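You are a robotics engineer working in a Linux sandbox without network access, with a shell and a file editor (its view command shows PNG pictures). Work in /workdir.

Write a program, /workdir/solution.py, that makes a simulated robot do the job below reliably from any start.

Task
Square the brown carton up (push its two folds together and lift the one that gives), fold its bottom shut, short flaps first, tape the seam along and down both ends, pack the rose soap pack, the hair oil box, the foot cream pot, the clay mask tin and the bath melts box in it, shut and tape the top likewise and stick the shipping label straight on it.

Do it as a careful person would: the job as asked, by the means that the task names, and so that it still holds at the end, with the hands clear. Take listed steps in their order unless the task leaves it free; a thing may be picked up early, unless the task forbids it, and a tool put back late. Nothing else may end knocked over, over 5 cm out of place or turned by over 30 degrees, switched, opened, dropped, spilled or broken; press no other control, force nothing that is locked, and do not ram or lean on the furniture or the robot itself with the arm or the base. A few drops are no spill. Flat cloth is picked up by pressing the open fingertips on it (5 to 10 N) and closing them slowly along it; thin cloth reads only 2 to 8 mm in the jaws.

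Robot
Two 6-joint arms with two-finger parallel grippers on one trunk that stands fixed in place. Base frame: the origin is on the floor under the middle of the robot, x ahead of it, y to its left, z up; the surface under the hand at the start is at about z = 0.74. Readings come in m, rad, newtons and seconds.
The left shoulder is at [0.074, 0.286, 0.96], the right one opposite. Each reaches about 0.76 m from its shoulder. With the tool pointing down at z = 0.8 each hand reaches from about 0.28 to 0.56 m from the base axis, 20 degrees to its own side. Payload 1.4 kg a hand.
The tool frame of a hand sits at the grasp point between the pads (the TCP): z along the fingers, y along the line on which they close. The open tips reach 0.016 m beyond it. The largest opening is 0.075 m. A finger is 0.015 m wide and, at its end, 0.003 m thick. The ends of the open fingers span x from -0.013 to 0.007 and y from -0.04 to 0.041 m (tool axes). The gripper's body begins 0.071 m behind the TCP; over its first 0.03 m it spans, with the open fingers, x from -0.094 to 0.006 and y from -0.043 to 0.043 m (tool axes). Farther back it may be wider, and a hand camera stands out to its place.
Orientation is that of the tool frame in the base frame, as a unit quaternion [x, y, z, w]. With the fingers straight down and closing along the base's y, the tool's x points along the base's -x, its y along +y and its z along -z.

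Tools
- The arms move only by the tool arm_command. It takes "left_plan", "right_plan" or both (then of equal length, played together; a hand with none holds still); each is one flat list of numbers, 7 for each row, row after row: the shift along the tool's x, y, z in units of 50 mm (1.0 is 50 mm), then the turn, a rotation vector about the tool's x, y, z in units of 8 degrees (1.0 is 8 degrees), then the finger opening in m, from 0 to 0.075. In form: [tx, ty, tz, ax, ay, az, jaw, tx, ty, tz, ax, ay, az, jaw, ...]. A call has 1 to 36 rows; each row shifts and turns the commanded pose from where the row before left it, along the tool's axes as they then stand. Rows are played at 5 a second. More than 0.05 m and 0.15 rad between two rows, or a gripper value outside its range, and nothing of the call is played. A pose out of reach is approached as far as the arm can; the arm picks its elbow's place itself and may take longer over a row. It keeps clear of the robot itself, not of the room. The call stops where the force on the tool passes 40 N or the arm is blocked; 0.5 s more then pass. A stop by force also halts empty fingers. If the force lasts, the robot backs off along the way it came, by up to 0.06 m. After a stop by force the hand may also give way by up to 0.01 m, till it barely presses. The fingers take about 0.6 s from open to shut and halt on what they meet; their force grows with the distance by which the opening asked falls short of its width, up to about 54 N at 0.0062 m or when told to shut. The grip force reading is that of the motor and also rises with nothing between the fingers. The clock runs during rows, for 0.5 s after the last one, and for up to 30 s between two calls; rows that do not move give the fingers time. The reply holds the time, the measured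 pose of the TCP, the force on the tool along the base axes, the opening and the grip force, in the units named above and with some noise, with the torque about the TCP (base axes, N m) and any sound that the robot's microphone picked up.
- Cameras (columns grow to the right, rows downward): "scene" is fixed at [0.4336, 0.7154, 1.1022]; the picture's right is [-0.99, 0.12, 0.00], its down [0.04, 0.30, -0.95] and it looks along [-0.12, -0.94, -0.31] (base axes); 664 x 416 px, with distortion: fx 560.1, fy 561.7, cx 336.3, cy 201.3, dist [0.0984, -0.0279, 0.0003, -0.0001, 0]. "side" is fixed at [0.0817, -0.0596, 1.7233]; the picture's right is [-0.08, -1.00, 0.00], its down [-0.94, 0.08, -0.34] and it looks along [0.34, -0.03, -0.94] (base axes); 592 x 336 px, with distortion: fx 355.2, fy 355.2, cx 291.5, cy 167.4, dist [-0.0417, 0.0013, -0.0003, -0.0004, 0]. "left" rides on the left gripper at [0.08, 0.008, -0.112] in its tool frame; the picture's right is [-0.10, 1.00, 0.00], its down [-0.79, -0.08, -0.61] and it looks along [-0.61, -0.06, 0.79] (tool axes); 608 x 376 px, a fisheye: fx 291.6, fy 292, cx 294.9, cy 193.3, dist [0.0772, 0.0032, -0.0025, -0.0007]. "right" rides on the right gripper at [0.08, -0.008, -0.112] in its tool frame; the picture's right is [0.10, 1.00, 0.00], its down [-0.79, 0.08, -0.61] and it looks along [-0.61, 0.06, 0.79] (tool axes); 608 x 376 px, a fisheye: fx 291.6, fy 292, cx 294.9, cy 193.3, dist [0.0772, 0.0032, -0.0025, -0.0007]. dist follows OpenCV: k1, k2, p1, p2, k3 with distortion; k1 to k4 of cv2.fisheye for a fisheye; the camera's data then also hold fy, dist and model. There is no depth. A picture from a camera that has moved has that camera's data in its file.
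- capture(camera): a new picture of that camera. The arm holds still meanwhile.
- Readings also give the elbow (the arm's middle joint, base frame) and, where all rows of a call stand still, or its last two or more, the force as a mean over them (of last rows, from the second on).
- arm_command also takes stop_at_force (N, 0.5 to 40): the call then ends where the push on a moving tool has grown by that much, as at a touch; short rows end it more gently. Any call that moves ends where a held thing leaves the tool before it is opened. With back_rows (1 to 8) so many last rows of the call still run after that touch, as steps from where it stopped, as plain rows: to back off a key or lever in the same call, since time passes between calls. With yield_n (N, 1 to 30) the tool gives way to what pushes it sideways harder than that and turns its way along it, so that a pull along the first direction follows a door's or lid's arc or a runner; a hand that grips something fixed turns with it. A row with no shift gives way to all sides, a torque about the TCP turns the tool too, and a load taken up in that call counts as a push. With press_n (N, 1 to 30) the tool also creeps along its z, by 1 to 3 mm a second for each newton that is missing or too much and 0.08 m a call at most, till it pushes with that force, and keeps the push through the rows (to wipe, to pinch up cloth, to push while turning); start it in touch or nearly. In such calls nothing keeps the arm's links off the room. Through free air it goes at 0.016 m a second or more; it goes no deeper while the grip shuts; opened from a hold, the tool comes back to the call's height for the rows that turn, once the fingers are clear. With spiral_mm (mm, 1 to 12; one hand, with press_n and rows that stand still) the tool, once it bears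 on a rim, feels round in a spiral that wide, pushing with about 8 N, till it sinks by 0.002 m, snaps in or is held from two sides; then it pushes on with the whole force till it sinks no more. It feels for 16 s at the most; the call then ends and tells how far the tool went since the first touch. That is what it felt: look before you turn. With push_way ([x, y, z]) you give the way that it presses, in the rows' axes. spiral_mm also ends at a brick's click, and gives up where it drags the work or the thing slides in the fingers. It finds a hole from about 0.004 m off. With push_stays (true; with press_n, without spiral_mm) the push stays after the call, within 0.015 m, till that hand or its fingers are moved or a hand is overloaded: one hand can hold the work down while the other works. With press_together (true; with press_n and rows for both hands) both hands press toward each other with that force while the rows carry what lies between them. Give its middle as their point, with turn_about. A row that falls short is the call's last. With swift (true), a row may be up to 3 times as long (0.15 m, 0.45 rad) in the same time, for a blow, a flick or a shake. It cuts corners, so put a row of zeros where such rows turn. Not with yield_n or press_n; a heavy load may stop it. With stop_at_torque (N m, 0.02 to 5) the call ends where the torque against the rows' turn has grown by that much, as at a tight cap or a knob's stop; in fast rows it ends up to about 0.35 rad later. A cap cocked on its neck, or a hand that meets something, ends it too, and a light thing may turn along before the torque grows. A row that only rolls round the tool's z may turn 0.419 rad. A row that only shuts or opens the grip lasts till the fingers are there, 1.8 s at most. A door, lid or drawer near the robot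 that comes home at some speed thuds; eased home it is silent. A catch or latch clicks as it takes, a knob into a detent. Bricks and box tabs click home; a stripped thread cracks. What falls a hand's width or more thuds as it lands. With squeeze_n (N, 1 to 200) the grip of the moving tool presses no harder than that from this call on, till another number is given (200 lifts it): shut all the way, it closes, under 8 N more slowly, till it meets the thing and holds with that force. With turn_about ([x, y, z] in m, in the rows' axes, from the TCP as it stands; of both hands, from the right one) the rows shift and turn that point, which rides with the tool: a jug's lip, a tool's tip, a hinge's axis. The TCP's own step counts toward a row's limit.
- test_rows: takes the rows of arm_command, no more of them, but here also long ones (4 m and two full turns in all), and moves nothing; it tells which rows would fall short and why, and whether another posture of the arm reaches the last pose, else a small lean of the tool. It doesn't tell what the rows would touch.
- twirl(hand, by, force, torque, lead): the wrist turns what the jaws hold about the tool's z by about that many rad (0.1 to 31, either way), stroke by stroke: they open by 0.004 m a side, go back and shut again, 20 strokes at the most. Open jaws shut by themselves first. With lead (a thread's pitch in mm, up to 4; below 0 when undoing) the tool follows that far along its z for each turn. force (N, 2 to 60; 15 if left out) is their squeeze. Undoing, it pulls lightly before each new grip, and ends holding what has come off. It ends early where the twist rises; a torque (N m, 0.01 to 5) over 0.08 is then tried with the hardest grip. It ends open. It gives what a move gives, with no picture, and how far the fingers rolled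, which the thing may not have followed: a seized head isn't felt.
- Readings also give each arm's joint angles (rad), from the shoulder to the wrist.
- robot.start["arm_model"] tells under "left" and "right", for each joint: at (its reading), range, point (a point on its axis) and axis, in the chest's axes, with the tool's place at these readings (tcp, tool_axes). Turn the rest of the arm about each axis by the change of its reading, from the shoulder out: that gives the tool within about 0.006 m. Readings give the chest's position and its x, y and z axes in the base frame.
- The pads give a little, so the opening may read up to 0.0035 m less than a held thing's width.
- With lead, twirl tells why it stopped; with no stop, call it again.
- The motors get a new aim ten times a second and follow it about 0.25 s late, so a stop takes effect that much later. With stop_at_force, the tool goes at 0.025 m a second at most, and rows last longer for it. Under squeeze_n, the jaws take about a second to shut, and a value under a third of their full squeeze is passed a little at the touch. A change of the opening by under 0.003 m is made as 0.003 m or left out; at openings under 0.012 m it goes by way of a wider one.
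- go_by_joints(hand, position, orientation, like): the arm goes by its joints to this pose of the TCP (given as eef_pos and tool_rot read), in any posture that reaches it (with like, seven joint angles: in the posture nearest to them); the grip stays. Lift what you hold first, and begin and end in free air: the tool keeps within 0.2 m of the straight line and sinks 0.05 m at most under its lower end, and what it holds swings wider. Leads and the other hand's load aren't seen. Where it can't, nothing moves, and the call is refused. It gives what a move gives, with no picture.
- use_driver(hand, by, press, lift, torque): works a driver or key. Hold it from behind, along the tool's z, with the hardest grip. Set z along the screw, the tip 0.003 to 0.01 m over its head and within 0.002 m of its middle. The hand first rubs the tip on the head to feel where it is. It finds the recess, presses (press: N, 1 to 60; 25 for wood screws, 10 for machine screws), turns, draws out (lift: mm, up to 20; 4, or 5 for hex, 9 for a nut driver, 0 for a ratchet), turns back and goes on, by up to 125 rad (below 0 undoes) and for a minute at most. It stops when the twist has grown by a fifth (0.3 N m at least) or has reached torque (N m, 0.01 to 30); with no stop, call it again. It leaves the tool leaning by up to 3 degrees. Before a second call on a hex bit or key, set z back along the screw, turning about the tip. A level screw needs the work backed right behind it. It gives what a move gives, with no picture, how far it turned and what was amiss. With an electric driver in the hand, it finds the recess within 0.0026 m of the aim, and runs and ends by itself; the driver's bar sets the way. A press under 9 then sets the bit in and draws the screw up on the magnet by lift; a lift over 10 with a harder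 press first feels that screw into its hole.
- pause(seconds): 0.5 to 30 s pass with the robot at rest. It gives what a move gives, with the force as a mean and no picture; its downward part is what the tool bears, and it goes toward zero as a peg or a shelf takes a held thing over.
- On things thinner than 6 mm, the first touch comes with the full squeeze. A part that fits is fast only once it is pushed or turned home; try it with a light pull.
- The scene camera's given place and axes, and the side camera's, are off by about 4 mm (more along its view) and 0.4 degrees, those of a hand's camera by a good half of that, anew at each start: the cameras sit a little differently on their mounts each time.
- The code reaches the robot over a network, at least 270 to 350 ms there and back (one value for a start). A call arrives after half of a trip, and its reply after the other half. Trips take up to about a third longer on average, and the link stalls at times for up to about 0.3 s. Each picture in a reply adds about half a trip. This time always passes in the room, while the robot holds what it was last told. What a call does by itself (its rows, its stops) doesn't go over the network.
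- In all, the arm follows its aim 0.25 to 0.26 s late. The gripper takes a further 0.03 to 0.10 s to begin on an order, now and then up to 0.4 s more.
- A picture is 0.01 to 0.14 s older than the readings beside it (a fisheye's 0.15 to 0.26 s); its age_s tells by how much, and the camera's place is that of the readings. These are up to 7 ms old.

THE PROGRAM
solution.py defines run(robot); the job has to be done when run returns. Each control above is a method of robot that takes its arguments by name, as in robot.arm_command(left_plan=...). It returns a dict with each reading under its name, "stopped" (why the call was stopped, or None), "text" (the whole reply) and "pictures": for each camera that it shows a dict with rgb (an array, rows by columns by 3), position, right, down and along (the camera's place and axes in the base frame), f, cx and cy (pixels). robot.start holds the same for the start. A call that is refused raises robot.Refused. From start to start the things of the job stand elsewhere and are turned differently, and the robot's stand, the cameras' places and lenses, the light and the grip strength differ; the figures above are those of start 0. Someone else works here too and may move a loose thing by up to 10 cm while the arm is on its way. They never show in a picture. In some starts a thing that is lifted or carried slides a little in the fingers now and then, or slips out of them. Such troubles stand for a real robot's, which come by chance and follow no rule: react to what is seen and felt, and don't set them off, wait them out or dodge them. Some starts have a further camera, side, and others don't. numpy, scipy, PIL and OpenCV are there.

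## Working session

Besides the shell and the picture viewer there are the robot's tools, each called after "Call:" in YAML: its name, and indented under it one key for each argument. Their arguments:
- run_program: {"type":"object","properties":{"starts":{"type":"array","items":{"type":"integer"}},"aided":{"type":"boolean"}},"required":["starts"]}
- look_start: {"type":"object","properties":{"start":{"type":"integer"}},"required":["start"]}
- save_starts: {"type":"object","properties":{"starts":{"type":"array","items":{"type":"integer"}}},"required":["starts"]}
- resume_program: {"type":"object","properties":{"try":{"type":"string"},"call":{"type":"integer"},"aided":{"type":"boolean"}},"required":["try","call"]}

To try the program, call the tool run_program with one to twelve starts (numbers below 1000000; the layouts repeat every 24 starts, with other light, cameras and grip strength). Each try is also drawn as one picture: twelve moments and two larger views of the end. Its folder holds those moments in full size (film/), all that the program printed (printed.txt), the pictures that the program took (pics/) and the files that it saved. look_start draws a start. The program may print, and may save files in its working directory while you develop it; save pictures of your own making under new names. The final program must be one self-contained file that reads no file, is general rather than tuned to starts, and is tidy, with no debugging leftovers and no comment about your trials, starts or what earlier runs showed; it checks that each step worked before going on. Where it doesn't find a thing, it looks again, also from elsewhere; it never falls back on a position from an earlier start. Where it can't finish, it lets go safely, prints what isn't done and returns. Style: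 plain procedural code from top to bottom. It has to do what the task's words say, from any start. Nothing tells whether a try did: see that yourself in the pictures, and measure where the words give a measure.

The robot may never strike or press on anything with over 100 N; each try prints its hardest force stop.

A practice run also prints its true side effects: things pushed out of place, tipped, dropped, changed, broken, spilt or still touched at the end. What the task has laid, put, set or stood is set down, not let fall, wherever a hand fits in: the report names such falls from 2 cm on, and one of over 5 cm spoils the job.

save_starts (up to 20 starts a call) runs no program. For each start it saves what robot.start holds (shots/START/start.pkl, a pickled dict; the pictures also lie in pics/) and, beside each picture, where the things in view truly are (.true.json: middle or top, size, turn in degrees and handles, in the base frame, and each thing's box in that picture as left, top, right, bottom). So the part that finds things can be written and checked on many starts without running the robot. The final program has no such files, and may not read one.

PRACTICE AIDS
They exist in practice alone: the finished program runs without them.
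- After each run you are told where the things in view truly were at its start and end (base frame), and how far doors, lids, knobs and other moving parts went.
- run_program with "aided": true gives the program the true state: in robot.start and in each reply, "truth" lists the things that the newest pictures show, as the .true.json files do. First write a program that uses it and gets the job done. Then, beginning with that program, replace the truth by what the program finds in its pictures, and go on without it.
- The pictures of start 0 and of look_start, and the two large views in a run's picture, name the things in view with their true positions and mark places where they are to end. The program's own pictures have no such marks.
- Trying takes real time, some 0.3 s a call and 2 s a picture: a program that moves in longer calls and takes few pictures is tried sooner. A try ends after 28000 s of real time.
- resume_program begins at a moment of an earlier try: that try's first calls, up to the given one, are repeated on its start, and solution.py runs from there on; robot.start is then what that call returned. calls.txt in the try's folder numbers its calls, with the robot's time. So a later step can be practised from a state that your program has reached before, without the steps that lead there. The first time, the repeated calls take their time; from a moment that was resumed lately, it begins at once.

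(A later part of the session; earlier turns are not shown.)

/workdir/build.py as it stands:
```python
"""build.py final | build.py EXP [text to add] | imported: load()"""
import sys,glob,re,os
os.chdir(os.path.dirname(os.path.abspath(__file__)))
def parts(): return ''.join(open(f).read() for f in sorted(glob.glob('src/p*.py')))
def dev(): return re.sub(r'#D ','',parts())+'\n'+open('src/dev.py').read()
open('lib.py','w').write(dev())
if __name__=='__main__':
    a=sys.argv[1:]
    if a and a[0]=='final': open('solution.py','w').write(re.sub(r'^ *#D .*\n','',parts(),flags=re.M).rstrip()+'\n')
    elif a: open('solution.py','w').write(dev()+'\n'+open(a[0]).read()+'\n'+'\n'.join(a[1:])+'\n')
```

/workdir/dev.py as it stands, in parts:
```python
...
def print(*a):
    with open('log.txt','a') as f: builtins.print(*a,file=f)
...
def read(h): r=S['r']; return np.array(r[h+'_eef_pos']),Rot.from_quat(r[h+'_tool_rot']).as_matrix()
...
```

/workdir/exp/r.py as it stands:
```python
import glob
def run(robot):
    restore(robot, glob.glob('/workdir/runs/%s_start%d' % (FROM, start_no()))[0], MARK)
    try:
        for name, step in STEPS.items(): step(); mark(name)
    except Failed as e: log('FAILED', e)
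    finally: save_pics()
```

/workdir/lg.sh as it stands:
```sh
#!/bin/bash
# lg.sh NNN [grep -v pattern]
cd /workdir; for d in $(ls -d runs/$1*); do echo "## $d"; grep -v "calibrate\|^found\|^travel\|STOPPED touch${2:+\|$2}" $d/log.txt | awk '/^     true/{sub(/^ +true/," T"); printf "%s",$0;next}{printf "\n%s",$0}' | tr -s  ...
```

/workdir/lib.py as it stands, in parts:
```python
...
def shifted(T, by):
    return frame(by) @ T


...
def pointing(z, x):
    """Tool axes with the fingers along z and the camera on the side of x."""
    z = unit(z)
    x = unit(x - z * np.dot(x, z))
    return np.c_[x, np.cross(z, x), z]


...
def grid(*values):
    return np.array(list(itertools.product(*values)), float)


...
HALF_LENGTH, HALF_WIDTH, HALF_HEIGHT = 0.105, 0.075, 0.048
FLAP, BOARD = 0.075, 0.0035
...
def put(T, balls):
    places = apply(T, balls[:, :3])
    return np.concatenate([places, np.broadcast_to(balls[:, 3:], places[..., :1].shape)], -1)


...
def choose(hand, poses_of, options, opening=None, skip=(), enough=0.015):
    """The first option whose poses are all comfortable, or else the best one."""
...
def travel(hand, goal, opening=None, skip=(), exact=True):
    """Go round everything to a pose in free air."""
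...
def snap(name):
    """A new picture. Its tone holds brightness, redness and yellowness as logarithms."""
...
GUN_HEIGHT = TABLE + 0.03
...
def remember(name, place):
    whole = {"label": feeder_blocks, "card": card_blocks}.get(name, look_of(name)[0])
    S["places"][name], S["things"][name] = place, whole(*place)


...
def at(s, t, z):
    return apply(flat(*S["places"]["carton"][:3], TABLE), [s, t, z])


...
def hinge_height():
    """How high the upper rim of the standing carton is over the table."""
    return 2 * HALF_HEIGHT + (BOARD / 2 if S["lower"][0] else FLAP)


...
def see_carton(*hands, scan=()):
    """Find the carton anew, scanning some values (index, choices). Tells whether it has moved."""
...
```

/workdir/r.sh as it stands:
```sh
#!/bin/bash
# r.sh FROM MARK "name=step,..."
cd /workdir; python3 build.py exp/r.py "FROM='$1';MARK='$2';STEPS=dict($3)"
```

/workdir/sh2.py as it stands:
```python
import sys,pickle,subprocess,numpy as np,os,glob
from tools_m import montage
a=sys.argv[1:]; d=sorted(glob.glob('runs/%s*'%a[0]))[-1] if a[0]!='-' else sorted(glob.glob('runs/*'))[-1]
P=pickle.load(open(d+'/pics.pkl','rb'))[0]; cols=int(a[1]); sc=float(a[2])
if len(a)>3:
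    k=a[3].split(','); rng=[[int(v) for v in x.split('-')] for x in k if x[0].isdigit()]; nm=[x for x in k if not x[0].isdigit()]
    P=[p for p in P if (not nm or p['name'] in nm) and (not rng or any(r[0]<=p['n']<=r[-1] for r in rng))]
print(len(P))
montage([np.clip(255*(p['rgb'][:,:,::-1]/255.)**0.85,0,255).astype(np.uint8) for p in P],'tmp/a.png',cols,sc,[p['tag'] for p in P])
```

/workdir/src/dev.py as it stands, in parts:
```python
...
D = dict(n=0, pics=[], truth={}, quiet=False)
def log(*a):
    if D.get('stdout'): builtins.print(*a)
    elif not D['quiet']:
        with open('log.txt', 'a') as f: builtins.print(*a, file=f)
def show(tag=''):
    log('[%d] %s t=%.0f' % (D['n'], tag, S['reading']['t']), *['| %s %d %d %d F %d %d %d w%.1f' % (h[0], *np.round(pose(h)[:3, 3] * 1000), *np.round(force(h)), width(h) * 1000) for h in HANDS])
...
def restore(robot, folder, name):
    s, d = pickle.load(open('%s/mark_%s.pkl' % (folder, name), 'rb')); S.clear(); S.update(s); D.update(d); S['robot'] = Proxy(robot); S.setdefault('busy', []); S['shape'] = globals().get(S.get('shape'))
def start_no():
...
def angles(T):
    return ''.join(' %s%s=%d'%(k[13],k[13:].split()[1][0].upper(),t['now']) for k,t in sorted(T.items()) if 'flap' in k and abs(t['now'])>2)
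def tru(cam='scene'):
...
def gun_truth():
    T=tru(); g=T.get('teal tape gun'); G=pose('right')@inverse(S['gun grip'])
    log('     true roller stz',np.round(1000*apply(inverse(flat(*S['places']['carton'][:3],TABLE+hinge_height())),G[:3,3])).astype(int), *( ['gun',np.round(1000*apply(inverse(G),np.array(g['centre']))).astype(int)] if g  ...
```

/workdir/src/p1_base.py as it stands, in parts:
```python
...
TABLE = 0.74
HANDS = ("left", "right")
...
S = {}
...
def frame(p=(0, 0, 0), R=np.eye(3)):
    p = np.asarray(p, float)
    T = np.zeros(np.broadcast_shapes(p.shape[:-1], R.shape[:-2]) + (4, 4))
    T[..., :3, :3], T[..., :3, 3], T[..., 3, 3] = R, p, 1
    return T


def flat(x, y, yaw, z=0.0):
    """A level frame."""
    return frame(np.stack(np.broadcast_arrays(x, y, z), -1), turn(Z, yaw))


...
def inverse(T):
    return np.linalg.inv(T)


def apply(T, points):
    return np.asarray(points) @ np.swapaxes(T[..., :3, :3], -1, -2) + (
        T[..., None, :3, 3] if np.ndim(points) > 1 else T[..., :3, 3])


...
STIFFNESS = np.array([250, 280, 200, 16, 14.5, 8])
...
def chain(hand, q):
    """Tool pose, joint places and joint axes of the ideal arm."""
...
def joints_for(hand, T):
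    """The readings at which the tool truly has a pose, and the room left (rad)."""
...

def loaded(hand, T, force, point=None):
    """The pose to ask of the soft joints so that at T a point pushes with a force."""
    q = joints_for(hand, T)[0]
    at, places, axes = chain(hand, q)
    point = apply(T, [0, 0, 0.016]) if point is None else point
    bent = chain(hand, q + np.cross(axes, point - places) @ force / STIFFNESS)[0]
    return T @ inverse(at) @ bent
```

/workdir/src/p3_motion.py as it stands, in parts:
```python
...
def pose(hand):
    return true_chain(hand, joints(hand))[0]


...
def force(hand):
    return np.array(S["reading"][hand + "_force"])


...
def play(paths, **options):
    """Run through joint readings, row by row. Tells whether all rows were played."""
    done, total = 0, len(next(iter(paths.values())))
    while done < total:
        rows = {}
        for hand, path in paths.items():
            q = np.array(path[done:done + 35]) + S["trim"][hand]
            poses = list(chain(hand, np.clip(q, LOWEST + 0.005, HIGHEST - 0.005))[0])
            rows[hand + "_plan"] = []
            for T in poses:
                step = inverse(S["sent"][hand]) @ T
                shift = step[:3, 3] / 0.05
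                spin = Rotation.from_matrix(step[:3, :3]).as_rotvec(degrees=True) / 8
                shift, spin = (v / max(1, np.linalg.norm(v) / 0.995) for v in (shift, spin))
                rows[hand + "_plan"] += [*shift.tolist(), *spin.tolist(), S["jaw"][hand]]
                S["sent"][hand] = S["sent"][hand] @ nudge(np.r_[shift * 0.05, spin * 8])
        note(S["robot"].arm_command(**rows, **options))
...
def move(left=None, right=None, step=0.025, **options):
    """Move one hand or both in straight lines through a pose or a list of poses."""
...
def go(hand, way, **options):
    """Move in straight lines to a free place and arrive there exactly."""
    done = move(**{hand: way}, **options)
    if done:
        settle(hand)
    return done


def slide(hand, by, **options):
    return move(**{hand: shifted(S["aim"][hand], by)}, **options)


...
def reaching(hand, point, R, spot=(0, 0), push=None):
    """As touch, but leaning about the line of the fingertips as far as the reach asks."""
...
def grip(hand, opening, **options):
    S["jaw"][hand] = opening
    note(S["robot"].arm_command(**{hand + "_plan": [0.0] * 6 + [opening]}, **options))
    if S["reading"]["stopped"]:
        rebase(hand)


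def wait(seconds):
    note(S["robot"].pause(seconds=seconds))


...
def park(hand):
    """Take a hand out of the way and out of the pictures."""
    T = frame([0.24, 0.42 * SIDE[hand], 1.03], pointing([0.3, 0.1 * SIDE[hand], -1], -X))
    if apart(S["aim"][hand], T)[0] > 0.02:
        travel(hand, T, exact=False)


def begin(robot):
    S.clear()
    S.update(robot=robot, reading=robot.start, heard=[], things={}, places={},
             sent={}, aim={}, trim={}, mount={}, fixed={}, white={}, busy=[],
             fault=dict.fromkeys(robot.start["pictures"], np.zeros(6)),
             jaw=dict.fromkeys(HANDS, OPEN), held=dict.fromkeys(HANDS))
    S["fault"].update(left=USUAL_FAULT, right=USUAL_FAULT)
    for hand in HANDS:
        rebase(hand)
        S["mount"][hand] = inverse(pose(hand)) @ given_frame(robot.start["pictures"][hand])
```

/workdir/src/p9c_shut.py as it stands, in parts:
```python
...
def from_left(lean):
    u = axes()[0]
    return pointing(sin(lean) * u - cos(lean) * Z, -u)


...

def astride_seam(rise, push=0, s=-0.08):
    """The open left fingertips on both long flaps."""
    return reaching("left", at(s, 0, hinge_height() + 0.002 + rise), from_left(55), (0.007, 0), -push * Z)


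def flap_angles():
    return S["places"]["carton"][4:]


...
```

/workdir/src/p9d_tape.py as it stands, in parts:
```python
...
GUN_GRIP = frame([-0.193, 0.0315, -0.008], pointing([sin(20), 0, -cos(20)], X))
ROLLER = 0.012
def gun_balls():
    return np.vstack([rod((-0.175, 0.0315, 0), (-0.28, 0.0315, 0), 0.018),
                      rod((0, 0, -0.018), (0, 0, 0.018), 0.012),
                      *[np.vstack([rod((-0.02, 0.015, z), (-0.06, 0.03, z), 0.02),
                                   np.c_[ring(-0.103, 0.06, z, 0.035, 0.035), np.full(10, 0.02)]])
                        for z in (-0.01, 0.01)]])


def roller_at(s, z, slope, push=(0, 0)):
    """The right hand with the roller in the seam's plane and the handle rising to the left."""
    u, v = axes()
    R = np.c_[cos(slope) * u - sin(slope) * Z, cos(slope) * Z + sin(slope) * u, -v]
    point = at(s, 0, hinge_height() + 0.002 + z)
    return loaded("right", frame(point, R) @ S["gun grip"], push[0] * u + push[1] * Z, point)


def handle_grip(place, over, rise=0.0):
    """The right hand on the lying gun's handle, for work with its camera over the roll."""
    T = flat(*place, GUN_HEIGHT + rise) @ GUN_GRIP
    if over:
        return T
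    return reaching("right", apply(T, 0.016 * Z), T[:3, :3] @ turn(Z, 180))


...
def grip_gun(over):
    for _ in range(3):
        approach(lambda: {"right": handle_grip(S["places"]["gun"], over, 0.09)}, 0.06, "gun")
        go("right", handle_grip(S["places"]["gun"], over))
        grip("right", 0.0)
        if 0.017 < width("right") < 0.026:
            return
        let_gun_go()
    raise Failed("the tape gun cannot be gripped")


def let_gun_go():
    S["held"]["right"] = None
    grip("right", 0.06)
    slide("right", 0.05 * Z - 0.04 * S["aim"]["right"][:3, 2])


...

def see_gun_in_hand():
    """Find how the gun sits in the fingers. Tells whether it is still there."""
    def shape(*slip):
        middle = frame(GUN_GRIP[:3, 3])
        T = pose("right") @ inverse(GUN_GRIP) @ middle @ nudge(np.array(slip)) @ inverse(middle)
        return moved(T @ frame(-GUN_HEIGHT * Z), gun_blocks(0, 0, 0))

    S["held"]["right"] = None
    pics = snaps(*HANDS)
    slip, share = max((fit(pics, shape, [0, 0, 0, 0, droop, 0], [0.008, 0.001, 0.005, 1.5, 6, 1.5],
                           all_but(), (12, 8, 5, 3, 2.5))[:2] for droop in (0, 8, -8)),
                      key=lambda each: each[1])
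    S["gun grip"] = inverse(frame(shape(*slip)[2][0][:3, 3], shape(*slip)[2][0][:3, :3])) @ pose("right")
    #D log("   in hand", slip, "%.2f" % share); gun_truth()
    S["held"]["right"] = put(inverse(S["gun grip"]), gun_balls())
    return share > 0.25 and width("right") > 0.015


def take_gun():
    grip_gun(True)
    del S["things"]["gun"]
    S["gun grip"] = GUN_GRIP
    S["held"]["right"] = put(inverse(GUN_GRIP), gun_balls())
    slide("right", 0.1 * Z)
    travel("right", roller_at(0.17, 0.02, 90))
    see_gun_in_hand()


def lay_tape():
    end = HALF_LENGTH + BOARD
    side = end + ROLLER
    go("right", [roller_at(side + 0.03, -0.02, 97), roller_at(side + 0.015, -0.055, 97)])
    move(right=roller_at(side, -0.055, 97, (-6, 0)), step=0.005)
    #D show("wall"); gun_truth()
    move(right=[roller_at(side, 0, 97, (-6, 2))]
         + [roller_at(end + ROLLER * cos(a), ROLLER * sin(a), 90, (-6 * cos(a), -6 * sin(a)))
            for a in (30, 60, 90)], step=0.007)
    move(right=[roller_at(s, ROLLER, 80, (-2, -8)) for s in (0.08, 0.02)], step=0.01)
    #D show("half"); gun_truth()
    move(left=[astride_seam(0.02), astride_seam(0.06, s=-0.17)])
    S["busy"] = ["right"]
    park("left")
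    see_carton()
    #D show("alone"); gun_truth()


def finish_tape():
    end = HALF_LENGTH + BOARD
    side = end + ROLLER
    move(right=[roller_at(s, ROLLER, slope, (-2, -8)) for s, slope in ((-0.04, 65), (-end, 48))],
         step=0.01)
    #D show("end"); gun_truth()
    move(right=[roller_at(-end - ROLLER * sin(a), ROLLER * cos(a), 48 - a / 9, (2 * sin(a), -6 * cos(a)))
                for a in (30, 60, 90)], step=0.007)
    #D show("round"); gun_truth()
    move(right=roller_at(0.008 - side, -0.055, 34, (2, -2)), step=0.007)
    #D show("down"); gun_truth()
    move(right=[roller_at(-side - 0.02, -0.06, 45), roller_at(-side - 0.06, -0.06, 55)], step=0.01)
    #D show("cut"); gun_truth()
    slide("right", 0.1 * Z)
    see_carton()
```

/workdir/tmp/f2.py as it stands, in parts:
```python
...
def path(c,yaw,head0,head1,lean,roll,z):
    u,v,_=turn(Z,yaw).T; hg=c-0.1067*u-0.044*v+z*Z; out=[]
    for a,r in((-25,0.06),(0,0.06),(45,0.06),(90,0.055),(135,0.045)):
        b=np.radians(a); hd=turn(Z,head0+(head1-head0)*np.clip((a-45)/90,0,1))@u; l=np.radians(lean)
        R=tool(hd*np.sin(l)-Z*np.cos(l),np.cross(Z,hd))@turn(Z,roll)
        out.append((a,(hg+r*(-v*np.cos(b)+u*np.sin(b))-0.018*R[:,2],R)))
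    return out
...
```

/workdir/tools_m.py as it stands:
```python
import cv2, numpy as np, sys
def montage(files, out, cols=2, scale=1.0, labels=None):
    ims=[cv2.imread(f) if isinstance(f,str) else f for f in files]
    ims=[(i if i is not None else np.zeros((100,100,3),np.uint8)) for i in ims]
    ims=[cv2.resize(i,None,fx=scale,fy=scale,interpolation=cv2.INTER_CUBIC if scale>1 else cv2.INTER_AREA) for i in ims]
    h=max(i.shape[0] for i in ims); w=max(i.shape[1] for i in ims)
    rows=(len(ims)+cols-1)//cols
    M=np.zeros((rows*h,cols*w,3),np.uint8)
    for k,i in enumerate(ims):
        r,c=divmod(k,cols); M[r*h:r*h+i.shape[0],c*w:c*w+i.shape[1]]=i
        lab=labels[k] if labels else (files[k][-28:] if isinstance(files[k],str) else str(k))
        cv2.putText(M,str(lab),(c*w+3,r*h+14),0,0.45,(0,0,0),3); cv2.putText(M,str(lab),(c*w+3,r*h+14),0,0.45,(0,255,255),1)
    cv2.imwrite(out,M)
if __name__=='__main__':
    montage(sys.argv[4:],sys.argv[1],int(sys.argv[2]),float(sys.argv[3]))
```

```bash
cd /workdir; python3 - <<'E'
p='src/p1_base.py'; s=open(p).read()
a=s.index('def loaded'); 
s=s[:a]+'''def giving(hand, q, force, point):
    """How far the soft joints give to a force on a point of the tool frame."""
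    T, places, axes = chain(hand, q)
    return np.cross(axes, apply(T, point)[..., None, :] - places) @ force / STIFFNESS


def loaded(hand, T, force, point):
    """The pose to ask of the soft joints so that at T a point pushes with a force."""
    q = joints_for(hand, T)[0]
    bent = q + giving(hand, q, force, apply(inverse(T), point))
    return T @ inverse(chain(hand, q)[0]) @ chain(hand, bent)[0]


'''
open(p,'w').write(s)
p='src/p3_motion.py'; s=open(p).read()
s=s.replace('''            q = np.array(path[done:done + 35]) + S["trim"][hand]
''','''            q = np.array(path[done:done + 35])
            q += S["trim"][hand] + giving(hand, q, *S["weight"][hand])
''')
s=s.replace('''held=dict.fromkeys(HANDS))
''','''held=dict.fromkeys(HANDS),
             weight=dict.fromkeys(HANDS, (0 * Z, Z)))
''')
s=s.replace('''def wait(seconds):''','''def carry(hand, balls=None, newtons=0.0, middle=Z):
    """Note what a hand holds: its balls, its weight and its middle in the tool frame."""
    S["held"][hand], S["weight"][hand] = balls, (newtons * Z, middle)


def wait(seconds):''')
open(p,'w').write(s)
s=open('src/dev.py').read()
s=s.replace("S.setdefault('busy', []);","S.setdefault('busy', []); S.setdefault('weight', dict.fromkeys(HANDS, (0 * Z, Z)));")
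s=s.replace("""    log('     true roller stz',np.round(1000*apply(inverse(flat(*S['places']['carton'][:3],TABLE+hinge_height())),G[:3,3])).astype(int), *( ['gun',np.round(1000*apply(inverse(G),np.array(g['centre']))).astype(int)] if g else []))""",
"""    log('     true stz',*np.round(1000*roller_place()).astype(int))""")
s=s.replace("""for k,t in sorted(T.items()) if 'flap' in k and abs(t['now'])>2)""","""for k,t in sorted(T.items()) if 'flap' in k and abs(t['now'])>2 and abs(t['now']-90)>1.5)""")
open('src/dev.py','w').write(s)
p='src/p9c_shut.py'; s=open(p).read()
a=s.index('def astride_seam'); b=s.index('def flap_angles')
s=s[:a]+'''def astride_seam(rise, down=0, along=0, s=-0.08):
    """The open left fingertips on both long flaps."""
    point = at(s, 0, hinge_height() + 0.002 + rise)
    return reaching("left", point, from_left(55), (0.007, 0), along * axes()[0] - down * Z)


'''+s[b:]
open(p,'w').write(s)
p='src/p9d_tape.py'; s=open(p).read()
s=s.replace('''    S["held"]["right"] = None
    grip("right", 0.06)''','''    carry("right")
    grip("right", 0.06)''')
s=s.replace('''    S["gun grip"] = inverse(frame(shape(*slip)[2][0][:3, 3], shape(*slip)[2][0][:3, :3])) @ pose("right")
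    #D log("   in hand", slip, "%.2f" % share); gun_truth()
    S["held"]["right"] = put(inverse(S["gun grip"]), gun_balls())
''','''    carry_gun(inverse(shape(*slip)[2][0]) @ pose("right"))
    #D log("   in hand", slip, "%.2f" % share)
''')
s=s.replace('''    S["gun grip"] = GUN_GRIP
    S["held"]["right"] = put(inverse(GUN_GRIP), gun_balls())
''','''    carry_gun(GUN_GRIP)
''')
s=s.replace('''def see_gun_in_hand():''','''def carry_gun(hold):
    S["gun grip"] = hold
    carry("right", put(inverse(hold), gun_balls()), 3.9, apply(inverse(hold), [-0.12, 0.05, 0]))


def see_gun_in_hand():''')
s=s.replace('''def handle_grip(''','''def roller_place():
    """Where the roller is: s, t and its height over the lid."""
    lid = flat(*S["places"]["carton"][:3], TABLE + hinge_height() + 0.002)
    return (inverse(lid) @ pose("right") @ inverse(S["gun grip"]))[:3, 3]


def handle_grip(''')
a=s.index('def lay_tape'); b=s.index('def finish_tape')
s=s[:a]+'''def lay_tape():
    side = HALF_LENGTH + BOARD + ROLLER
    go("right", [roller_at(side + 0.03, -0.02, 97), roller_at(side + 0.012, -0.055, 97)])
    move(astride_seam(0, 20, 2), roller_at(side, -0.055, 97, (-4, 0)), step=0.005)
    #D show("wall"); gun_truth()
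    move(right=roller_at(side, -0.004, 97, (-4, 1)), step=0.007)
    #D show("up"); gun_truth()
    end = roller_place()[0] - ROLLER
    move([astride_seam(0, 20, 1), astride_seam(0, 20), astride_seam(0, 20)],
         [roller_at(end + 0.01, 0.01, 94, (-2, 1)), roller_at(end, 0.015, 90, (-1, 0)),
          roller_at(end - 0.012, ROLLER, 87, (-1, -2))], step=0.005)
    #D show("corner"); gun_truth()
    move(right=[roller_at(s, ROLLER, 80, (-1, -8)) for s in (0.075, 0.02)], step=0.01)
    #D show("half"); gun_truth()
    move(left=[astride_seam(0.02), astride_seam(0.06, s=-0.17)])
    S["busy"] = ["right"]
    park("left")
    see_carton()
    #D show("alone"); gun_truth()


'''+s[b:]
s=s.replace('''    slide("right", 0.1 * Z)
    see_carton()
''','''    move(right=roller_at(-side - 0.05, 0.04, 60))
    see_carton()
''')
open(p,'w').write(s)
E
./r.sh 063 ready "gun=take_gun,half=lay_tape,taped=finish_tape"
```

```text
(no output)
```

Call:
resume_program:
  try: "063_start6"
  call: 240
  aided: true

```text
start 6: the program ran to its end; ended at 509 s after 43 calls; force stops 0; side effects: order gun is still touched; picture: runs/064_start6/film.png
truly, at the start (base frame, m): brown carton middle [0.525, -0.155, 0.742], turned -90.0 degrees; rose soap pack middle [0.443, 0.167, 0.754], turned 77.0 degrees; brown carton inside top [0.483, -0.155, 0.818], turned -90.0 degrees; hair oil box middle [0.535, 0.183, 0.757], turned 78.0 degrees; foot cream pot middle [0.4, -0.02, 0.759], turned -7.0 degrees; clay mask tin middle [0.543, 0.063, 0.754], turned 20.0 degrees; bath melts box middle [0.421, 0.079, 0.758], turned 4.0 degrees; shipping label middle [0.64, 0.115, 0.815], turned -90.0 degrees; purple face cloth middle [0.452, 0.385, 0.768], its own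 corners [[0.475, 0.497, 0.743], [0.511, 0.38, 0.745], [0.418, 0.271, 0.743], [0.516, 0.402, 0.786]], 21% lying open; brown carton left bottom flap middle [0.443, -0.125, 0.748], turned to 0.0 degrees (shut 90.0, open 0.0); brown carton front bottom flap middle [0.439, -0.155, 0.742], turned to 0.0 degrees (shut 90.0, open 0.0); brown carton back bottom flap middle [0.439, -0.305, 0.751], turned to 0.0 degrees (shut 90.0, open 0.0); brown carton left wall middle [0.525, -0.125, 0.748], turned to 2.0 degrees (shut 90.0, open 0.0); brown carton right bottom flap middle [0.443, -0.335, 0.744], turned to -0.0 degrees (shut 90.0, open 0.0); brown carton back wall middle [0.525, -0.305, 0.751], turned to 178.0 degrees (shut 90.0, open 0.0); brown carton left top flap middle [0.607, -0.125, 0.748], turned to 0.0 degrees (shut 90.0, open 0.0)
truly, at the end (base frame, m): brown carton middle [0.376, -0.219, 0.864], turned -59.0 degrees; rose soap pack middle [0.443, 0.167, 0.754], turned 77.0 degrees; brown carton inside top [0.442, -0.179, 0.906], turned -59.0 degrees; hair oil box middle [0.535, 0.183, 0.757], turned 78.0 degrees; foot cream pot middle [0.399, -0.015, 0.759], turned -7.0 degrees; clay mask tin middle [0.543, 0.063, 0.754], turned 20.0 degrees; bath melts box middle [0.421, 0.079, 0.758], turned 4.0 degrees; shipping label middle [0.64, 0.115, 0.815], turned -90.0 degrees; teal tape gun middle [0.332, -0.004, 1.106], turned -54.0 degrees; brown carton left bottom flap middle [0.406, -0.124, 0.908], turned to 90.0 degrees (shut 90.0, open 0.0); brown carton left wall middle [0.388, -0.091, 0.864], turned to 87.4 degrees (shut 90.0, open 0.0); purple face cloth middle [0.452, 0.385, 0.768], its own corners [[0.475, 0.497, 0.743], [0.511, 0.38, 0.745], [0.418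, 0.271, 0.743], [0.516, 0.402, 0.786]], 21% lying open; brown carton front bottom flap middle [0.409, -0.2, 0.912], turned to 90.3 degrees (shut 90.0, open 0.0); brown carton back bottom flap middle [0.478, -0.165, 0.912], turned to 90.3 degrees (shut 90.0, open 0.0); brown carton back wall middle [0.511, -0.145, 0.864], turned to 92.6 degrees (shut 90.0, open 0.0); brown carton left top flap middle [0.388, -0.091, 0.781], turned to 0.0 degrees (shut 90.0, open 0.0)
truly, parts that move: brown carton left bottom flap turns from 90 (shut) to 0 (open) degrees: 0 at the start, 0 to 90 on the way, 90 at the end; brown carton front bottom flap turns from 90 (shut) to 0 (open) degrees: 0 at the start, 0 to 90.3 on the way, 90.3 at the end; brown carton back bottom flap turns from 90 (shut) to 0 (open) degrees: 0 at the start, 0 to 90.3 on the way, 90.3 at the end; brown carton left wall turns from 90 (shut) to 0 (open) degrees: 2 at the start, 2 to 87.4 on the way, 87.4 at the end; brown carton right bottom flap turns from 90 (shut) to 0 (open) degrees: -0 at the start, -0 to 90 on the way, 90 at the end; brown carton back wall turns from 90 (shut) to 0 (open) degrees: 178 at the start, 92.6 to 178 on the way, 92.6 at the end; brown carton left top flap turns from 90 (shut) to 0 (open) degrees: 0 at the start, 0 to 0 on the way, 0 at the end; brown carton front top flap turns from 90 (shut) to 0 (open) degrees: 0.4 at the start, 0.3 to 0.4 on the way, 0.3 at the end
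```

```bash
cd /workdir; ./lg.sh 064
```

```text
## runs/064_start6

 seen gun [ 0.71 -0.511 32.728] 0.71 err 145 31 yaw -0.3
 in hand [ 0.004 -0. -0. -0.135 -1.886 0.477] 0.72
== gun at call 256 t=462
[260] wall t=471 | l 397 -101 918 F -1 1 18 w50.4 | r 532 -325 1049 F 2 -6 -5 w21.8 T [0.366, -0.206, 0.866] -61.0 tilt 89 sh 87 T stz 114 2 -55
[262] up t=474 | l 397 -101 919 F -1 1 19 w50.4 | r 532 -322 1101 F 1 -4 -7 w21.8 T [0.364, -0.204, 0.867] -61.0 tilt 89 sh 87 T stz 108 5 -2
[264] corner t=478 | l 394 -100 917 F 1 -1 19 w50.4 | r 493 -261 1124 F 4 0 2 w21.8 T [0.371, -0.211, 0.864] -61.0 tilt 90 sh 87 T stz 67 -1 14
 [266] heard: rip, rip
[266] half t=481 | l 394 -100 917 F 1 -1 20 w50.4 | r 452 -184 1125 F 3 0 4 w21.8 T [0.371, -0.21, 0.864] -61.0 tilt 90 sh 87 T stz 10 2 13
 seen [ 0.441 -0.177 -60.857 87.322 87.597 89.757 86.411 86.703] 0.85 err 1 0 yaw 0.1 sh 87
[271] alone t=489 | l 238 414 1031 F 0 1 -1 w50.4 | r 452 -184 1126 F 2 -1 4 w21.8 T [0.371, -0.211, 0.864] -61.0 tilt 90 sh 87 T stz 9 1 13
== half at call 272 t=489
 [273] heard: rip, rip, snap
[273] end t=497 | l 237 414 1031 F 0 0 0 w50.4 | r 323 31 1081 F -1 -4 -4 w21.8 T [0.374, -0.214, 0.864] -59.0 tilt 90 sh 87 T stz -169 -5 -19
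[275] round t=500 | l 237 414 1032 F 0 -1 0 w50.4 | r 314 41 1066 F 0 -1 -3 w21.8 T [0.374, -0.214, 0.864] -59.0 tilt 90 sh 87 T stz -113 -13 9
[277] down t=503 | l 237 414 1032 F 0 1 0 w50.4 | r 311 48 998 F 0 1 -2 w21.8 T [0.376, -0.219, 0.864] -59.0 tilt 90 sh 87 T stz -117 -12 -54
[279] cut t=506 | l 237 414 1032 F 1 1 1 w50.4 | r 308 58 1043 F 0 0 -6 w21.8 T [0.376, -0.219, 0.864] -59.0 tilt 90 sh 87 T stz -184 -3 -50
 seen [ 0.444 -0.183 -58.405 87.008 88.838 89.757 85.383 86.703] 0.78 err 0 -1 yaw 0.6 sh 87
== taped at call 283 t=508
```

```bash
cd /workdir; python3 - <<'E'
import cv2,glob
from tools_m import montage
f=sorted(glob.glob('runs/064_start6/film/*')); print([x.split('/')[-1] for x in f]); print(sorted(x.split('/')[-1] for x in glob.glob('runs/064_start6/pics/*.png')))
E
python3 sh2.py 064 2 1 270-283
```

```text
['00_416s.png', '01_438s.png', '02_462s.png', '03_471s.png', '04_474s.png', '05_482s.png', '06_489s.png', '07_497s.png', '08_500s.png', '09_503s.png', '10_508s.png', '11_509s.png']
['289_scene.png', '290_side.png', '291_right.png', '300_scene.png', '301_side.png', '302_left.png', '303_right.png', '308_scene.png', '310_scene.png', '312_scene.png', '314_scene.png', '317_scene.png', '318_side.png', '319_scene.png', '321_scene.png', '323_scene.png', '325_scene.png', '327_scene.png', '329_scene.png', '330_side.png']
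4
```

View /workdir/runs/064_start6/film.png

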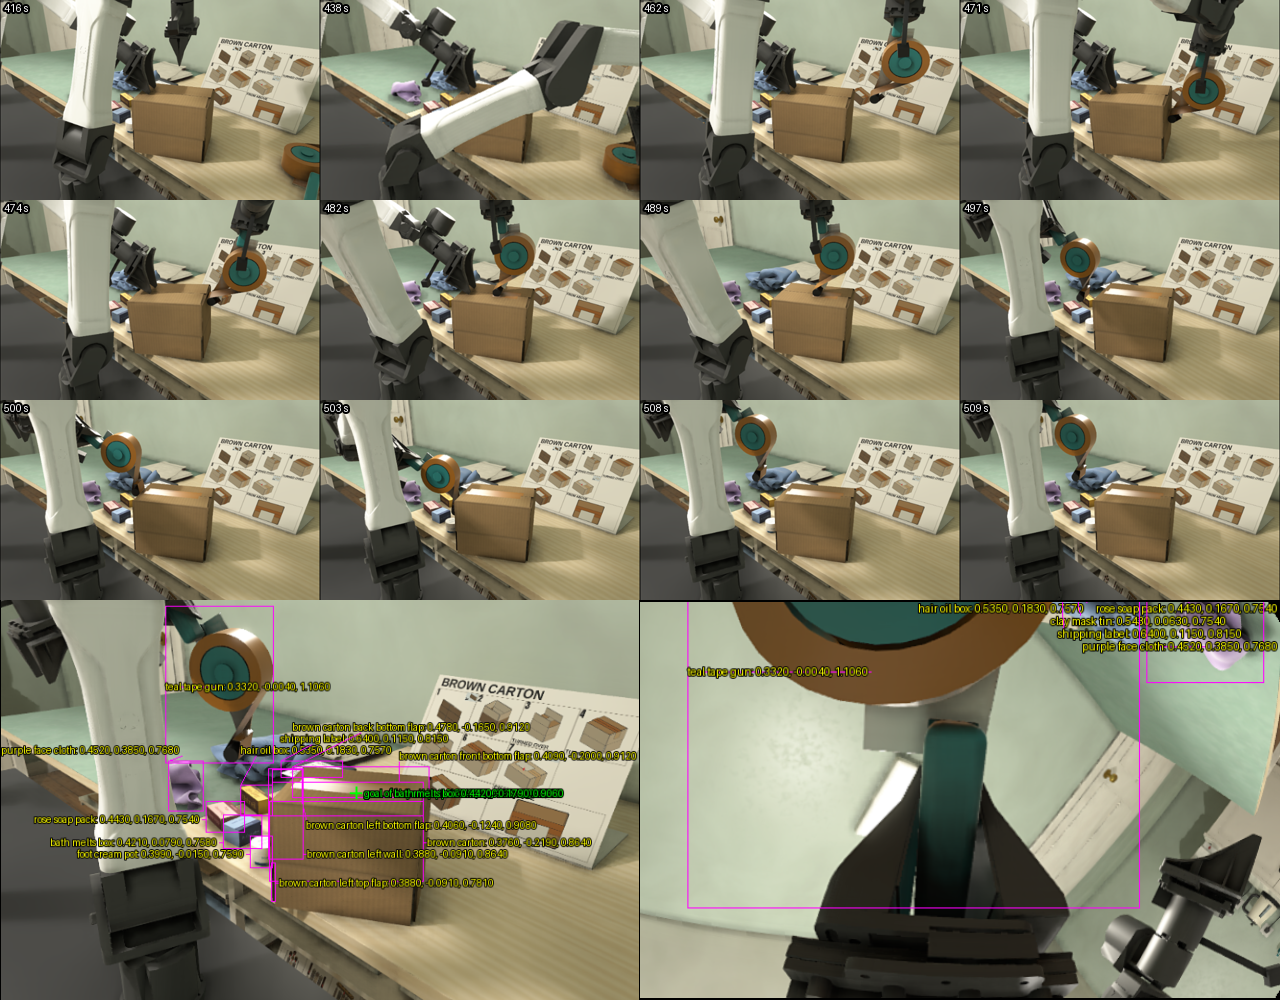

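```bash
cd /workdir; python3 - <<'E'
p='src/p9d_tape.py'; s=open(p).read()
a=s.index('def lay_tape')
s=s[:a]+'''def put_gun_down(place):
    T = flat(*place, GUN_HEIGHT) @ S["gun grip"]
    travel("right", shifted(T, 0.09 * Z))
    go("right", shifted(T, 0.012 * Z))
    move(right=T, step=0.004)
    carry("right", S["held"]["right"])
    move(right=shifted(T, -0.001 * Z), step=0.004)
    #D show("laid")
    remember("gun", place)
    let_gun_go()


def roll(way, drift):
    """Lead the roller through (s, z, slope, push to the right, push up), making up for its drift."""
    for s, z, slope, *push in way:
        T = flat(0, 0, S["places"]["carton"][2])
        move(right=shifted(roller_at(s, z, slope, push), apply(T, drift)), step=0.008)
        miss = ([s, 0, z] - roller_place()) * [push[0] == 0, 1, push[1] == 0]
        drift += 0.7 * miss.clip(-0.01, 0.01)
        #D log("   [%d] roll" % D["n"], int(s * 1000), int(z * 1000), "at", *np.round(1000 * roller_place()).astype(int), "drift", *np.round(1000 * drift).astype(int), "F", *np.round(force("right") @ T[:3, :3]).astype(int))


def lay_tape():
    end = HALF_LENGTH + BOARD
    side = end + ROLLER
    drift = np.zeros(3)
    go("right", [roller_at(side + 0.03, -0.02, 97), roller_at(side + 0.015, -0.055, 97)])
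    move(left=astride_seam(0, 20, 2))
    roll([(side + 0.005, -0.055, 97, 0, 0), (side, -0.055, 97, -3, 0), (side, -0.03, 97, -3, 0),
          (side, -0.005, 97, -3, 0), (side - 0.004, 0.008, 95, -1, 0), (end, 0.012, 91, 0, 0),
          (end - 0.012, ROLLER, 87, 0, -3), (0.07, ROLLER, 82, 0, -7), (0.02, ROLLER, 78, 0, -7)], drift)
    #D show("half"); gun_truth()
    move(left=[astride_seam(0.02), astride_seam(0.06, s=-0.17)])
    S["busy"] = ["right"]
    park("left")
    see_carton()
    roll([(-0.02, ROLLER, 70, 0, -7), (-0.055, ROLLER, 60, 0, -6), (-0.08, ROLLER, 53, 0, -4),
          (-0.097, ROLLER, 48, 0, -3), (-end, 0.011, 45, 0, -1), (-end - 0.007, 0.005, 42, 0, 0),
          (0.002 - side, -0.005, 39, 0, 0), (0.005 - side, -0.02, 36, 0, 0),
          (0.008 - side, -0.038, 34, 0, 0), (0.011 - side, -0.056, 33, 0, 0)], drift)
    #D show("down"); gun_truth()
    move(right=[roller_at(-side - 0.02, -0.06, 45), roller_at(-side - 0.06, -0.06, 55)], step=0.01)
    move(right=roller_at(-side - 0.05, 0.04, 60))
    S["busy"] = []
    see_carton()


'''
open(p,'w').write(s)
s=open('src/dev.py').read()
s+='''def inspect_ends():
    u,v=axes(); z=hinge_height()-0.02
    for h,k,R in(('left',-1,pointing(0.8*u-0.6*Z,-u)),('right',1,pointing(-0.55*u+0.35*v-0.75*Z,u))):
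        travel(h,frame(at(k*0.11,0,z)-0.11*R[:,2],R),0.075,exact=False); snap(h); park(h)
'''
open('src/dev.py','w').write(s)
E
./r.sh 064 gun "taped=lay_tape,laid=lambda:put_gun_down(S['places']['gun']),seen=inspect_ends"
```

```text
(no output)
```

Call:
resume_program:
  try: "064_start6"
  call: 256
  aided: true

```text
start 6: the program ran to its end; ended at 548 s after 46 calls; force stops 0; side effects: none; picture: runs/065_start6/film.png
truly, at the start (base frame, m): brown carton middle [0.525, -0.155, 0.742], turned -90.0 degrees; rose soap pack middle [0.443, 0.167, 0.754], turned 77.0 degrees; brown carton inside top [0.483, -0.155, 0.818], turned -90.0 degrees; hair oil box middle [0.535, 0.183, 0.757], turned 78.0 degrees; foot cream pot middle [0.4, -0.02, 0.759], turned -7.0 degrees; clay mask tin middle [0.543, 0.063, 0.754], turned 20.0 degrees; bath melts box middle [0.421, 0.079, 0.758], turned 4.0 degrees; shipping label middle [0.64, 0.115, 0.815], turned -90.0 degrees; purple face cloth middle [0.452, 0.385, 0.768], its own corners [[0.475, 0.497, 0.743], [0.511, 0.38, 0.745], [0.418, 0.271, 0.743], [0.516, 0.402, 0.786]], 21% lying open; brown carton left bottom flap middle [0.443, -0.125, 0.748], turned to 0.0 degrees (shut 90.0, open 0.0); brown carton front bottom flap middle [0.439, -0.155, 0.742], turned to 0.0 degrees (shut 90.0, open 0.0); brown carton back bottom flap middle [0.439, -0.305, 0.751], turned to 0.0 degrees (shut 90.0, open 0.0); brown carton left wall middle [0.525, -0.125, 0.748], turned to 2.0 degrees (shut 90.0, open 0.0); brown carton right bottom flap middle [0.443, -0.335, 0.744], turned to -0.0 degrees (shut 90.0, open 0.0); brown carton back wall middle [0.525, -0.305, 0.751], turned to 178.0 degrees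 (shut 90.0, open 0.0); brown carton left top flap middle [0.607, -0.125, 0.748], turned to 0.0 degrees (shut 90.0, open 0.0)
truly, at the end (base frame, m): brown carton middle [0.37, -0.211, 0.864], turned -62.0 degrees; rose soap pack middle [0.443, 0.167, 0.754], turned 77.0 degrees; brown carton inside top [0.438, -0.175, 0.906], turned -62.0 degrees; hair oil box middle [0.535, 0.183, 0.757], turned 78.0 degrees; foot cream pot middle [0.399, -0.015, 0.759], turned -7.0 degrees; clay mask tin middle [0.543, 0.063, 0.754], turned 20.0 degrees; bath melts box middle [0.421, 0.079, 0.758], turned 4.0 degrees; shipping label middle [0.64, 0.115, 0.815], turned -90.0 degrees; teal tape gun middle [0.567, -0.545, 0.769], turned 32.0 degrees; sponge middle [0.43, -0.8, 0.856]; brown carton right wall middle [0.49, -0.272, 0.864], turned to 87.4 degrees (shut 90.0, open 0.0); brown carton right top flap middle [0.49, -0.272, 0.782], turned to 0.1 degrees (shut 90.0, open 0.0); purple face cloth middle [0.452, 0.385, 0.768], its own corners [[0.475, 0.497, 0.743], [0.511, 0.38, 0.745], [0.418, 0.271, 0.743], [0.516, 0.402, 0.786]], 21% lying open; brown carton right bottom flap middle [0.473, -0.237, 0.908], turned to 90.0 degrees (shut 90.0, open 0.0); soap dispenser middle [0.29, -0.89, 0.908], turned -180.0 degrees; brown carton front top flap middle [0.371, -0.21, 0.778], turned to 0.8 degrees (shut 90.0, open 0.0)
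truly, parts that move: brown carton left bottom flap turns from 90 (shut) to 0 (open) degrees: 0 at the start, 0 to 90 on the way, 90 at the end; brown carton front bottom flap turns from 90 (shut) to 0 (open) degrees: 0 at the start, 0 to 90.3 on the way, 90.3 at the end; brown carton back bottom flap turns from 90 (shut) to 0 (open) degrees: 0 at the start, 0 to 90.3 on the way, 90.3 at the end; brown carton left wall turns from 90 (shut) to 0 (open) degrees: 2 at the start, 2 to 87.4 on the way, 87.4 at the end; brown carton right bottom flap turns from 90 (shut) to 0 (open) degrees: -0 at the start, -0 to 90 on the way, 90 at the end; brown carton back wall turns from 90 (shut) to 0 (open) degrees: 178 at the start, 92.6 to 178 on the way, 92.6 at the end; brown carton left top flap turns from 90 (shut) to 0 (open) degrees: 0 at the start, 0 to 1.3 on the way, 1.3 at the end; brown carton front top flap turns from 90 (shut) to 0 (open) degrees: 0.3 at the start, 0 to 0.8 on the way, 0.8 at the end
```

```bash
cd /workdir; ./lg.sh 065; python3 sh2.py 065 2 1 left,right
```

```text
## runs/065_start6

 [261] roll 125 -55 at 124 1 -56 drift 1 0 1 F 4 2 -3
 [262] roll 120 -55 at 117 2 -54 drift 1 -2 0 F 6 2 -3
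 [263] roll 120 -30 at 115 3 -30 drift 1 -4 0 F 2 0 -7
 [264] roll 120 -5 at 114 1 -4 drift 1 -4 0 F 1 0 -6
 [265] roll 116 8 at 114 5 11 drift 1 -8 -2 F 2 0 -5
 [266] roll 108 12 at 105 -1 14 drift 3 -7 -4 F 3 2 1
 [267] heard: rip
 [267] roll 96 12 at 105 1 13 drift -3 -8 -4 F 3 1 3
 [268] heard: rip
 [268] roll 70 12 at 76 1 13 drift -7 -9 -4 F 2 1 6
 [269] heard: rip, rip
 [269] roll 20 12 at 17 0 13 drift -5 -9 -4 F 3 2 5
[269] half t=484 | l 396 -103 918 F 0 0 18 w50.4 | r 443 -180 1125 F 3 -1 5 w21.8 T [0.371, -0.211, 0.864] -61.0 tilt 90 sh 87 T stz 17 0 13
 seen [ 0.44 -0.177 -60.893 87.429 87.297 89.757 86.731 86.703] 0.82 err 1 0 yaw 0.1 sh 87
 [275] heard: rip, rip
 [275] roll -20 12 at -35 -1 14 drift 2 -8 -4 F 1 -1 0
 [276] heard: rip
 [276] roll -55 12 at -64 -1 15 drift 8 -7 -4 F 1 0 4
 [277] roll -80 12 at -80 -5 15 drift 8 -4 -4 F 1 -2 2
 [278] heard: rip
 [278] roll -97 12 at -94 -4 15 drift 7 -1 -4 F 2 -2 -1
 [279] roll -108 11 at -104 -5 15 drift 3 2 -4 F 2 -2 -2
 [280] heard: rip
 [280] roll -115 5 at -108 -4 14 drift -2 5 -10 F 3 -1 -2
 [281] roll -118 -5 at -107 -3 13 drift -9 7 -17 F -1 -1 5
 [282] heard: rip
 [282] roll -115 -20 at -98 -5 11 drift -16 10 -24 F 0 1 9
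 [283] roll -112 -38 at -87 -10 8 drift -23 17 -31 F 0 0 13
 [284] roll -109 -56 at -77 -14 5 drift -30 24 -38 F -1 -1 15
[284] down t=512 | l 239 413 1034 F 1 0 0 w50.4 | r 318 56 990 F -1 0 15 w22.4 T [0.37, -0.211, 0.864] -61.0 tilt 90 sh 87 T stz -77 -14 5
 [286] heard: rip, rip
 [287] heard: rip
 seen [ 0.441 -0.178 -61.624 87.066 84.781 89.757 83.767 86.703] 0.75 err 1 0 yaw 0.4 sh 87
== taped at call 289 t=517
 [290] heard: snap
[297] laid t=536 | l 238 413 1034 F 0 0 1 w50.4 | r 531 -589 759 F 5 -5 2 w21.8
== laid at call 299 t=538
FAILED a place is out of reach of the right arm

1
```

View /workdir/tmp/a.png

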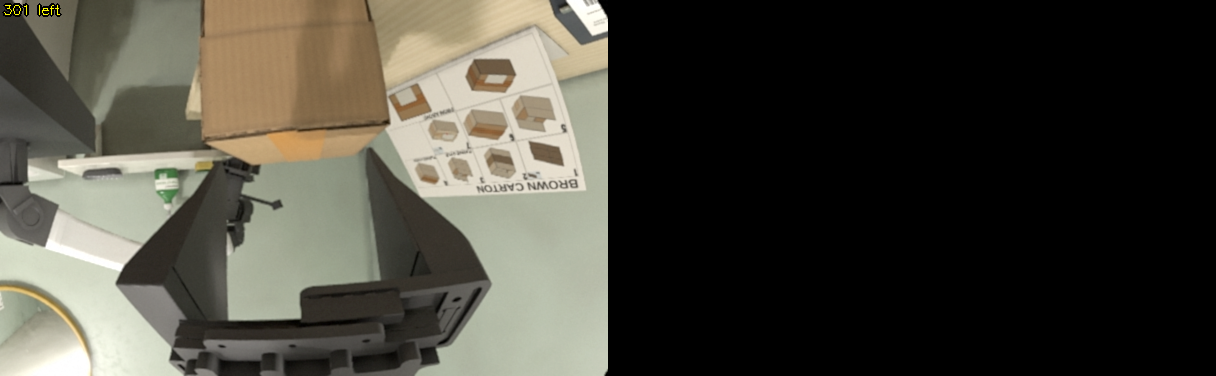

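```bash
cd /workdir; python3 - <<'E'
p='src/p9d_tape.py'; s=open(p).read()
a=s.index('''        T = flat(0, 0, S["places"]["carton"][2])'''); b=s.index('def lay_tape')
s=s[:a]+'''        for _ in range(3):
            T = flat(0, 0, S["places"]["carton"][2])
            move(right=shifted(roller_at(s, z, slope, push), apply(T, drift)), step=0.008)
            miss = ([s, 0, z] - roller_place()) * [push[0] == 0, 1, push[1] == 0]
            drift += 0.7 * miss.clip(-0.01, 0.01)
            #D log("   [%d] roll" % D["n"], int(s * 1000), int(z * 1000), "at", *np.round(1000 * roller_place()).astype(int), "drift", *np.round(1000 * drift).astype(int), "F", *np.round(force("right") @ T[:3, :3]).astype(int))
            if any(push) or np.abs(miss).max() < 0.005:
                break


'''+s[b:]
a=s.index('''          (-0.097, ROLLER, 48'''); b=s.index('''    #D show("down"); gun_truth()''')
s=s[:a]+'''          (-0.1, ROLLER, 48, 0, -2), (-side - 0.005, 0.014, 44, 0, 0), (-side - 0.005, -0.004, 40, 0, 0),
          (-side, -0.006, 38, 1, 0), (-side, -0.02, 36, 2, 0),
          (0.003 - side, -0.038, 34, 2, 0), (0.006 - side, -0.056, 33, 2, 0)], drift)
'''+s[b:]
open(p,'w').write(s)
s=open('src/dev.py').read()
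a=s.index('def inspect_ends')
s=s[:a]+'''def inspect_ends():
    u,v=axes(); z=hinge_height()-0.02
    travel('left',frame(at(-0.15,0,z+0.07),pointing(0.8*u-0.6*Z,-u)),0.075,exact=False); snap('left'); park('left')
    def view(a,b,c): return [frame(at(0.11+a,-b,z+0.06),pointing(-c*u+0.5*v-0.75*Z,u-v))]
    travel('right',view(*choose('right',view,grid([0.06,0.03,0],[0.03,0.08],[0.4,0.2,0]))[0])[0],0.075,exact=False); snap('right'); park('right')
'''
open('src/dev.py','w').write(s)
E
./r.sh 064 gun "taped=lay_tape,laid=lambda:put_gun_down(S['places']['gun']),seen=inspect_ends"
```

```text
(no output)
```

Call:
resume_program:
  try: "064_start6"
  call: 256
  aided: true

```text
start 6: the program ran to its end; ended at 559 s after 49 calls; force stops 0; side effects: none; picture: runs/066_start6/film.png
truly, at the start (base frame, m): brown carton middle [0.525, -0.155, 0.742], turned -90.0 degrees; rose soap pack middle [0.443, 0.167, 0.754], turned 77.0 degrees; brown carton inside top [0.483, -0.155, 0.818], turned -90.0 degrees; hair oil box middle [0.535, 0.183, 0.757], turned 78.0 degrees; foot cream pot middle [0.4, -0.02, 0.759], turned -7.0 degrees; clay mask tin middle [0.543, 0.063, 0.754], turned 20.0 degrees; bath melts box middle [0.421, 0.079, 0.758], turned 4.0 degrees; shipping label middle [0.64, 0.115, 0.815], turned -90.0 degrees; purple face cloth middle [0.452, 0.385, 0.768], its own corners [[0.475, 0.497, 0.743], [0.511, 0.38, 0.745], [0.418, 0.271, 0.743], [0.516, 0.402, 0.786]], 21% lying open; brown carton left bottom flap middle [0.443, -0.125, 0.748], turned to 0.0 degrees (shut 90.0, open 0.0); brown carton front bottom flap middle [0.439, -0.155, 0.742], turned to 0.0 degrees (shut 90.0, open 0.0); brown carton back bottom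 flap middle [0.439, -0.305, 0.751], turned to 0.0 degrees (shut 90.0, open 0.0); brown carton left wall middle [0.525, -0.125, 0.748], turned to 2.0 degrees (shut 90.0, open 0.0); brown carton right bottom flap middle [0.443, -0.335, 0.744], turned to -0.0 degrees (shut 90.0, open 0.0); brown carton back wall middle [0.525, -0.305, 0.751], turned to 178.0 degrees (shut 90.0, open 0.0); brown carton left top flap middle [0.607, -0.125, 0.748], turned to 0.0 degrees (shut 90.0, open 0.0)
truly, at the end (base frame, m): brown carton middle [0.383, -0.228, 0.864], turned -58.0 degrees; rose soap pack middle [0.443, 0.167, 0.754], turned 77.0 degrees; brown carton inside top [0.449, -0.188, 0.906], turned -58.0 degrees; hair oil box middle [0.535, 0.183, 0.757], turned 78.0 degrees; foot cream pot middle [0.399, -0.015, 0.759], turned -7.0 degrees; clay mask tin middle [0.543, 0.063, 0.754], turned 20.0 degrees; bath melts box middle [0.421, 0.079, 0.758], turned 4.0 degrees; shipping label middle [0.64, 0.115, 0.815], turned -90.0 degrees; brown carton front bottom flap middle [0.416, -0.208, 0.912], turned to 90.2 degrees (shut 90.0, open 0.0); brown carton right bottom flap middle [0.488, -0.248, 0.908], turned to 89.9 degrees (shut 90.0, open 0.0); brown carton right wall middle [0.507, -0.282, 0.864], turned to 87.4 degrees (shut 90.0, open 0.0); purple face cloth middle [0.452, 0.385, 0.768], its own corners [[0.475, 0.497, 0.743], [0.511, 0.38, 0.745], [0.418, 0.271, 0.743], [0.516, 0.402, 0.786]], 21% lying open; brown carton front top flap middle [0.383, -0.228, 0.778], turned to 0.2 degrees (shut 90.0, open 0.0); brown carton left bottom flap middle [0.413, -0.133, 0.908], turned to 89.9 degrees (shut 90.0, open 0.0); brown carton back bottom flap middle [0.485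, -0.173, 0.912], turned to 90.1 degrees (shut 90.0, open 0.0); brown carton right top flap middle [0.506, -0.282, 0.781], turned to 0.1 degrees (shut 90.0, open 0.0)
truly, parts that move: brown carton left bottom flap turns from 90 (shut) to 0 (open) degrees: 0 at the start, 0 to 90 on the way, 89.9 at the end; brown carton front bottom flap turns from 90 (shut) to 0 (open) degrees: 0 at the start, 0 to 90.3 on the way, 90.2 at the end; brown carton back bottom flap turns from 90 (shut) to 0 (open) degrees: 0 at the start, 0 to 90.3 on the way, 90.1 at the end; brown carton left wall turns from 90 (shut) to 0 (open) degrees: 2 at the start, 2 to 87.4 on the way, 87.4 at the end; brown carton right bottom flap turns from 90 (shut) to 0 (open) degrees: -0 at the start, -0 to 90 on the way, 89.9 at the end; brown carton back wall turns from 90 (shut) to 0 (open) degrees: 178 at the start, 92.6 to 178 on the way, 92.6 at the end; brown carton left top flap turns from 90 (shut) to 0 (open) degrees: 0 at the start, 0 to 0 on the way, 0 at the end; brown carton right wall turns from 90 (shut) to 0 (open) degrees: 87.4 at the start, 87.4 to 87.4 on the way, 87.4 at the end
```

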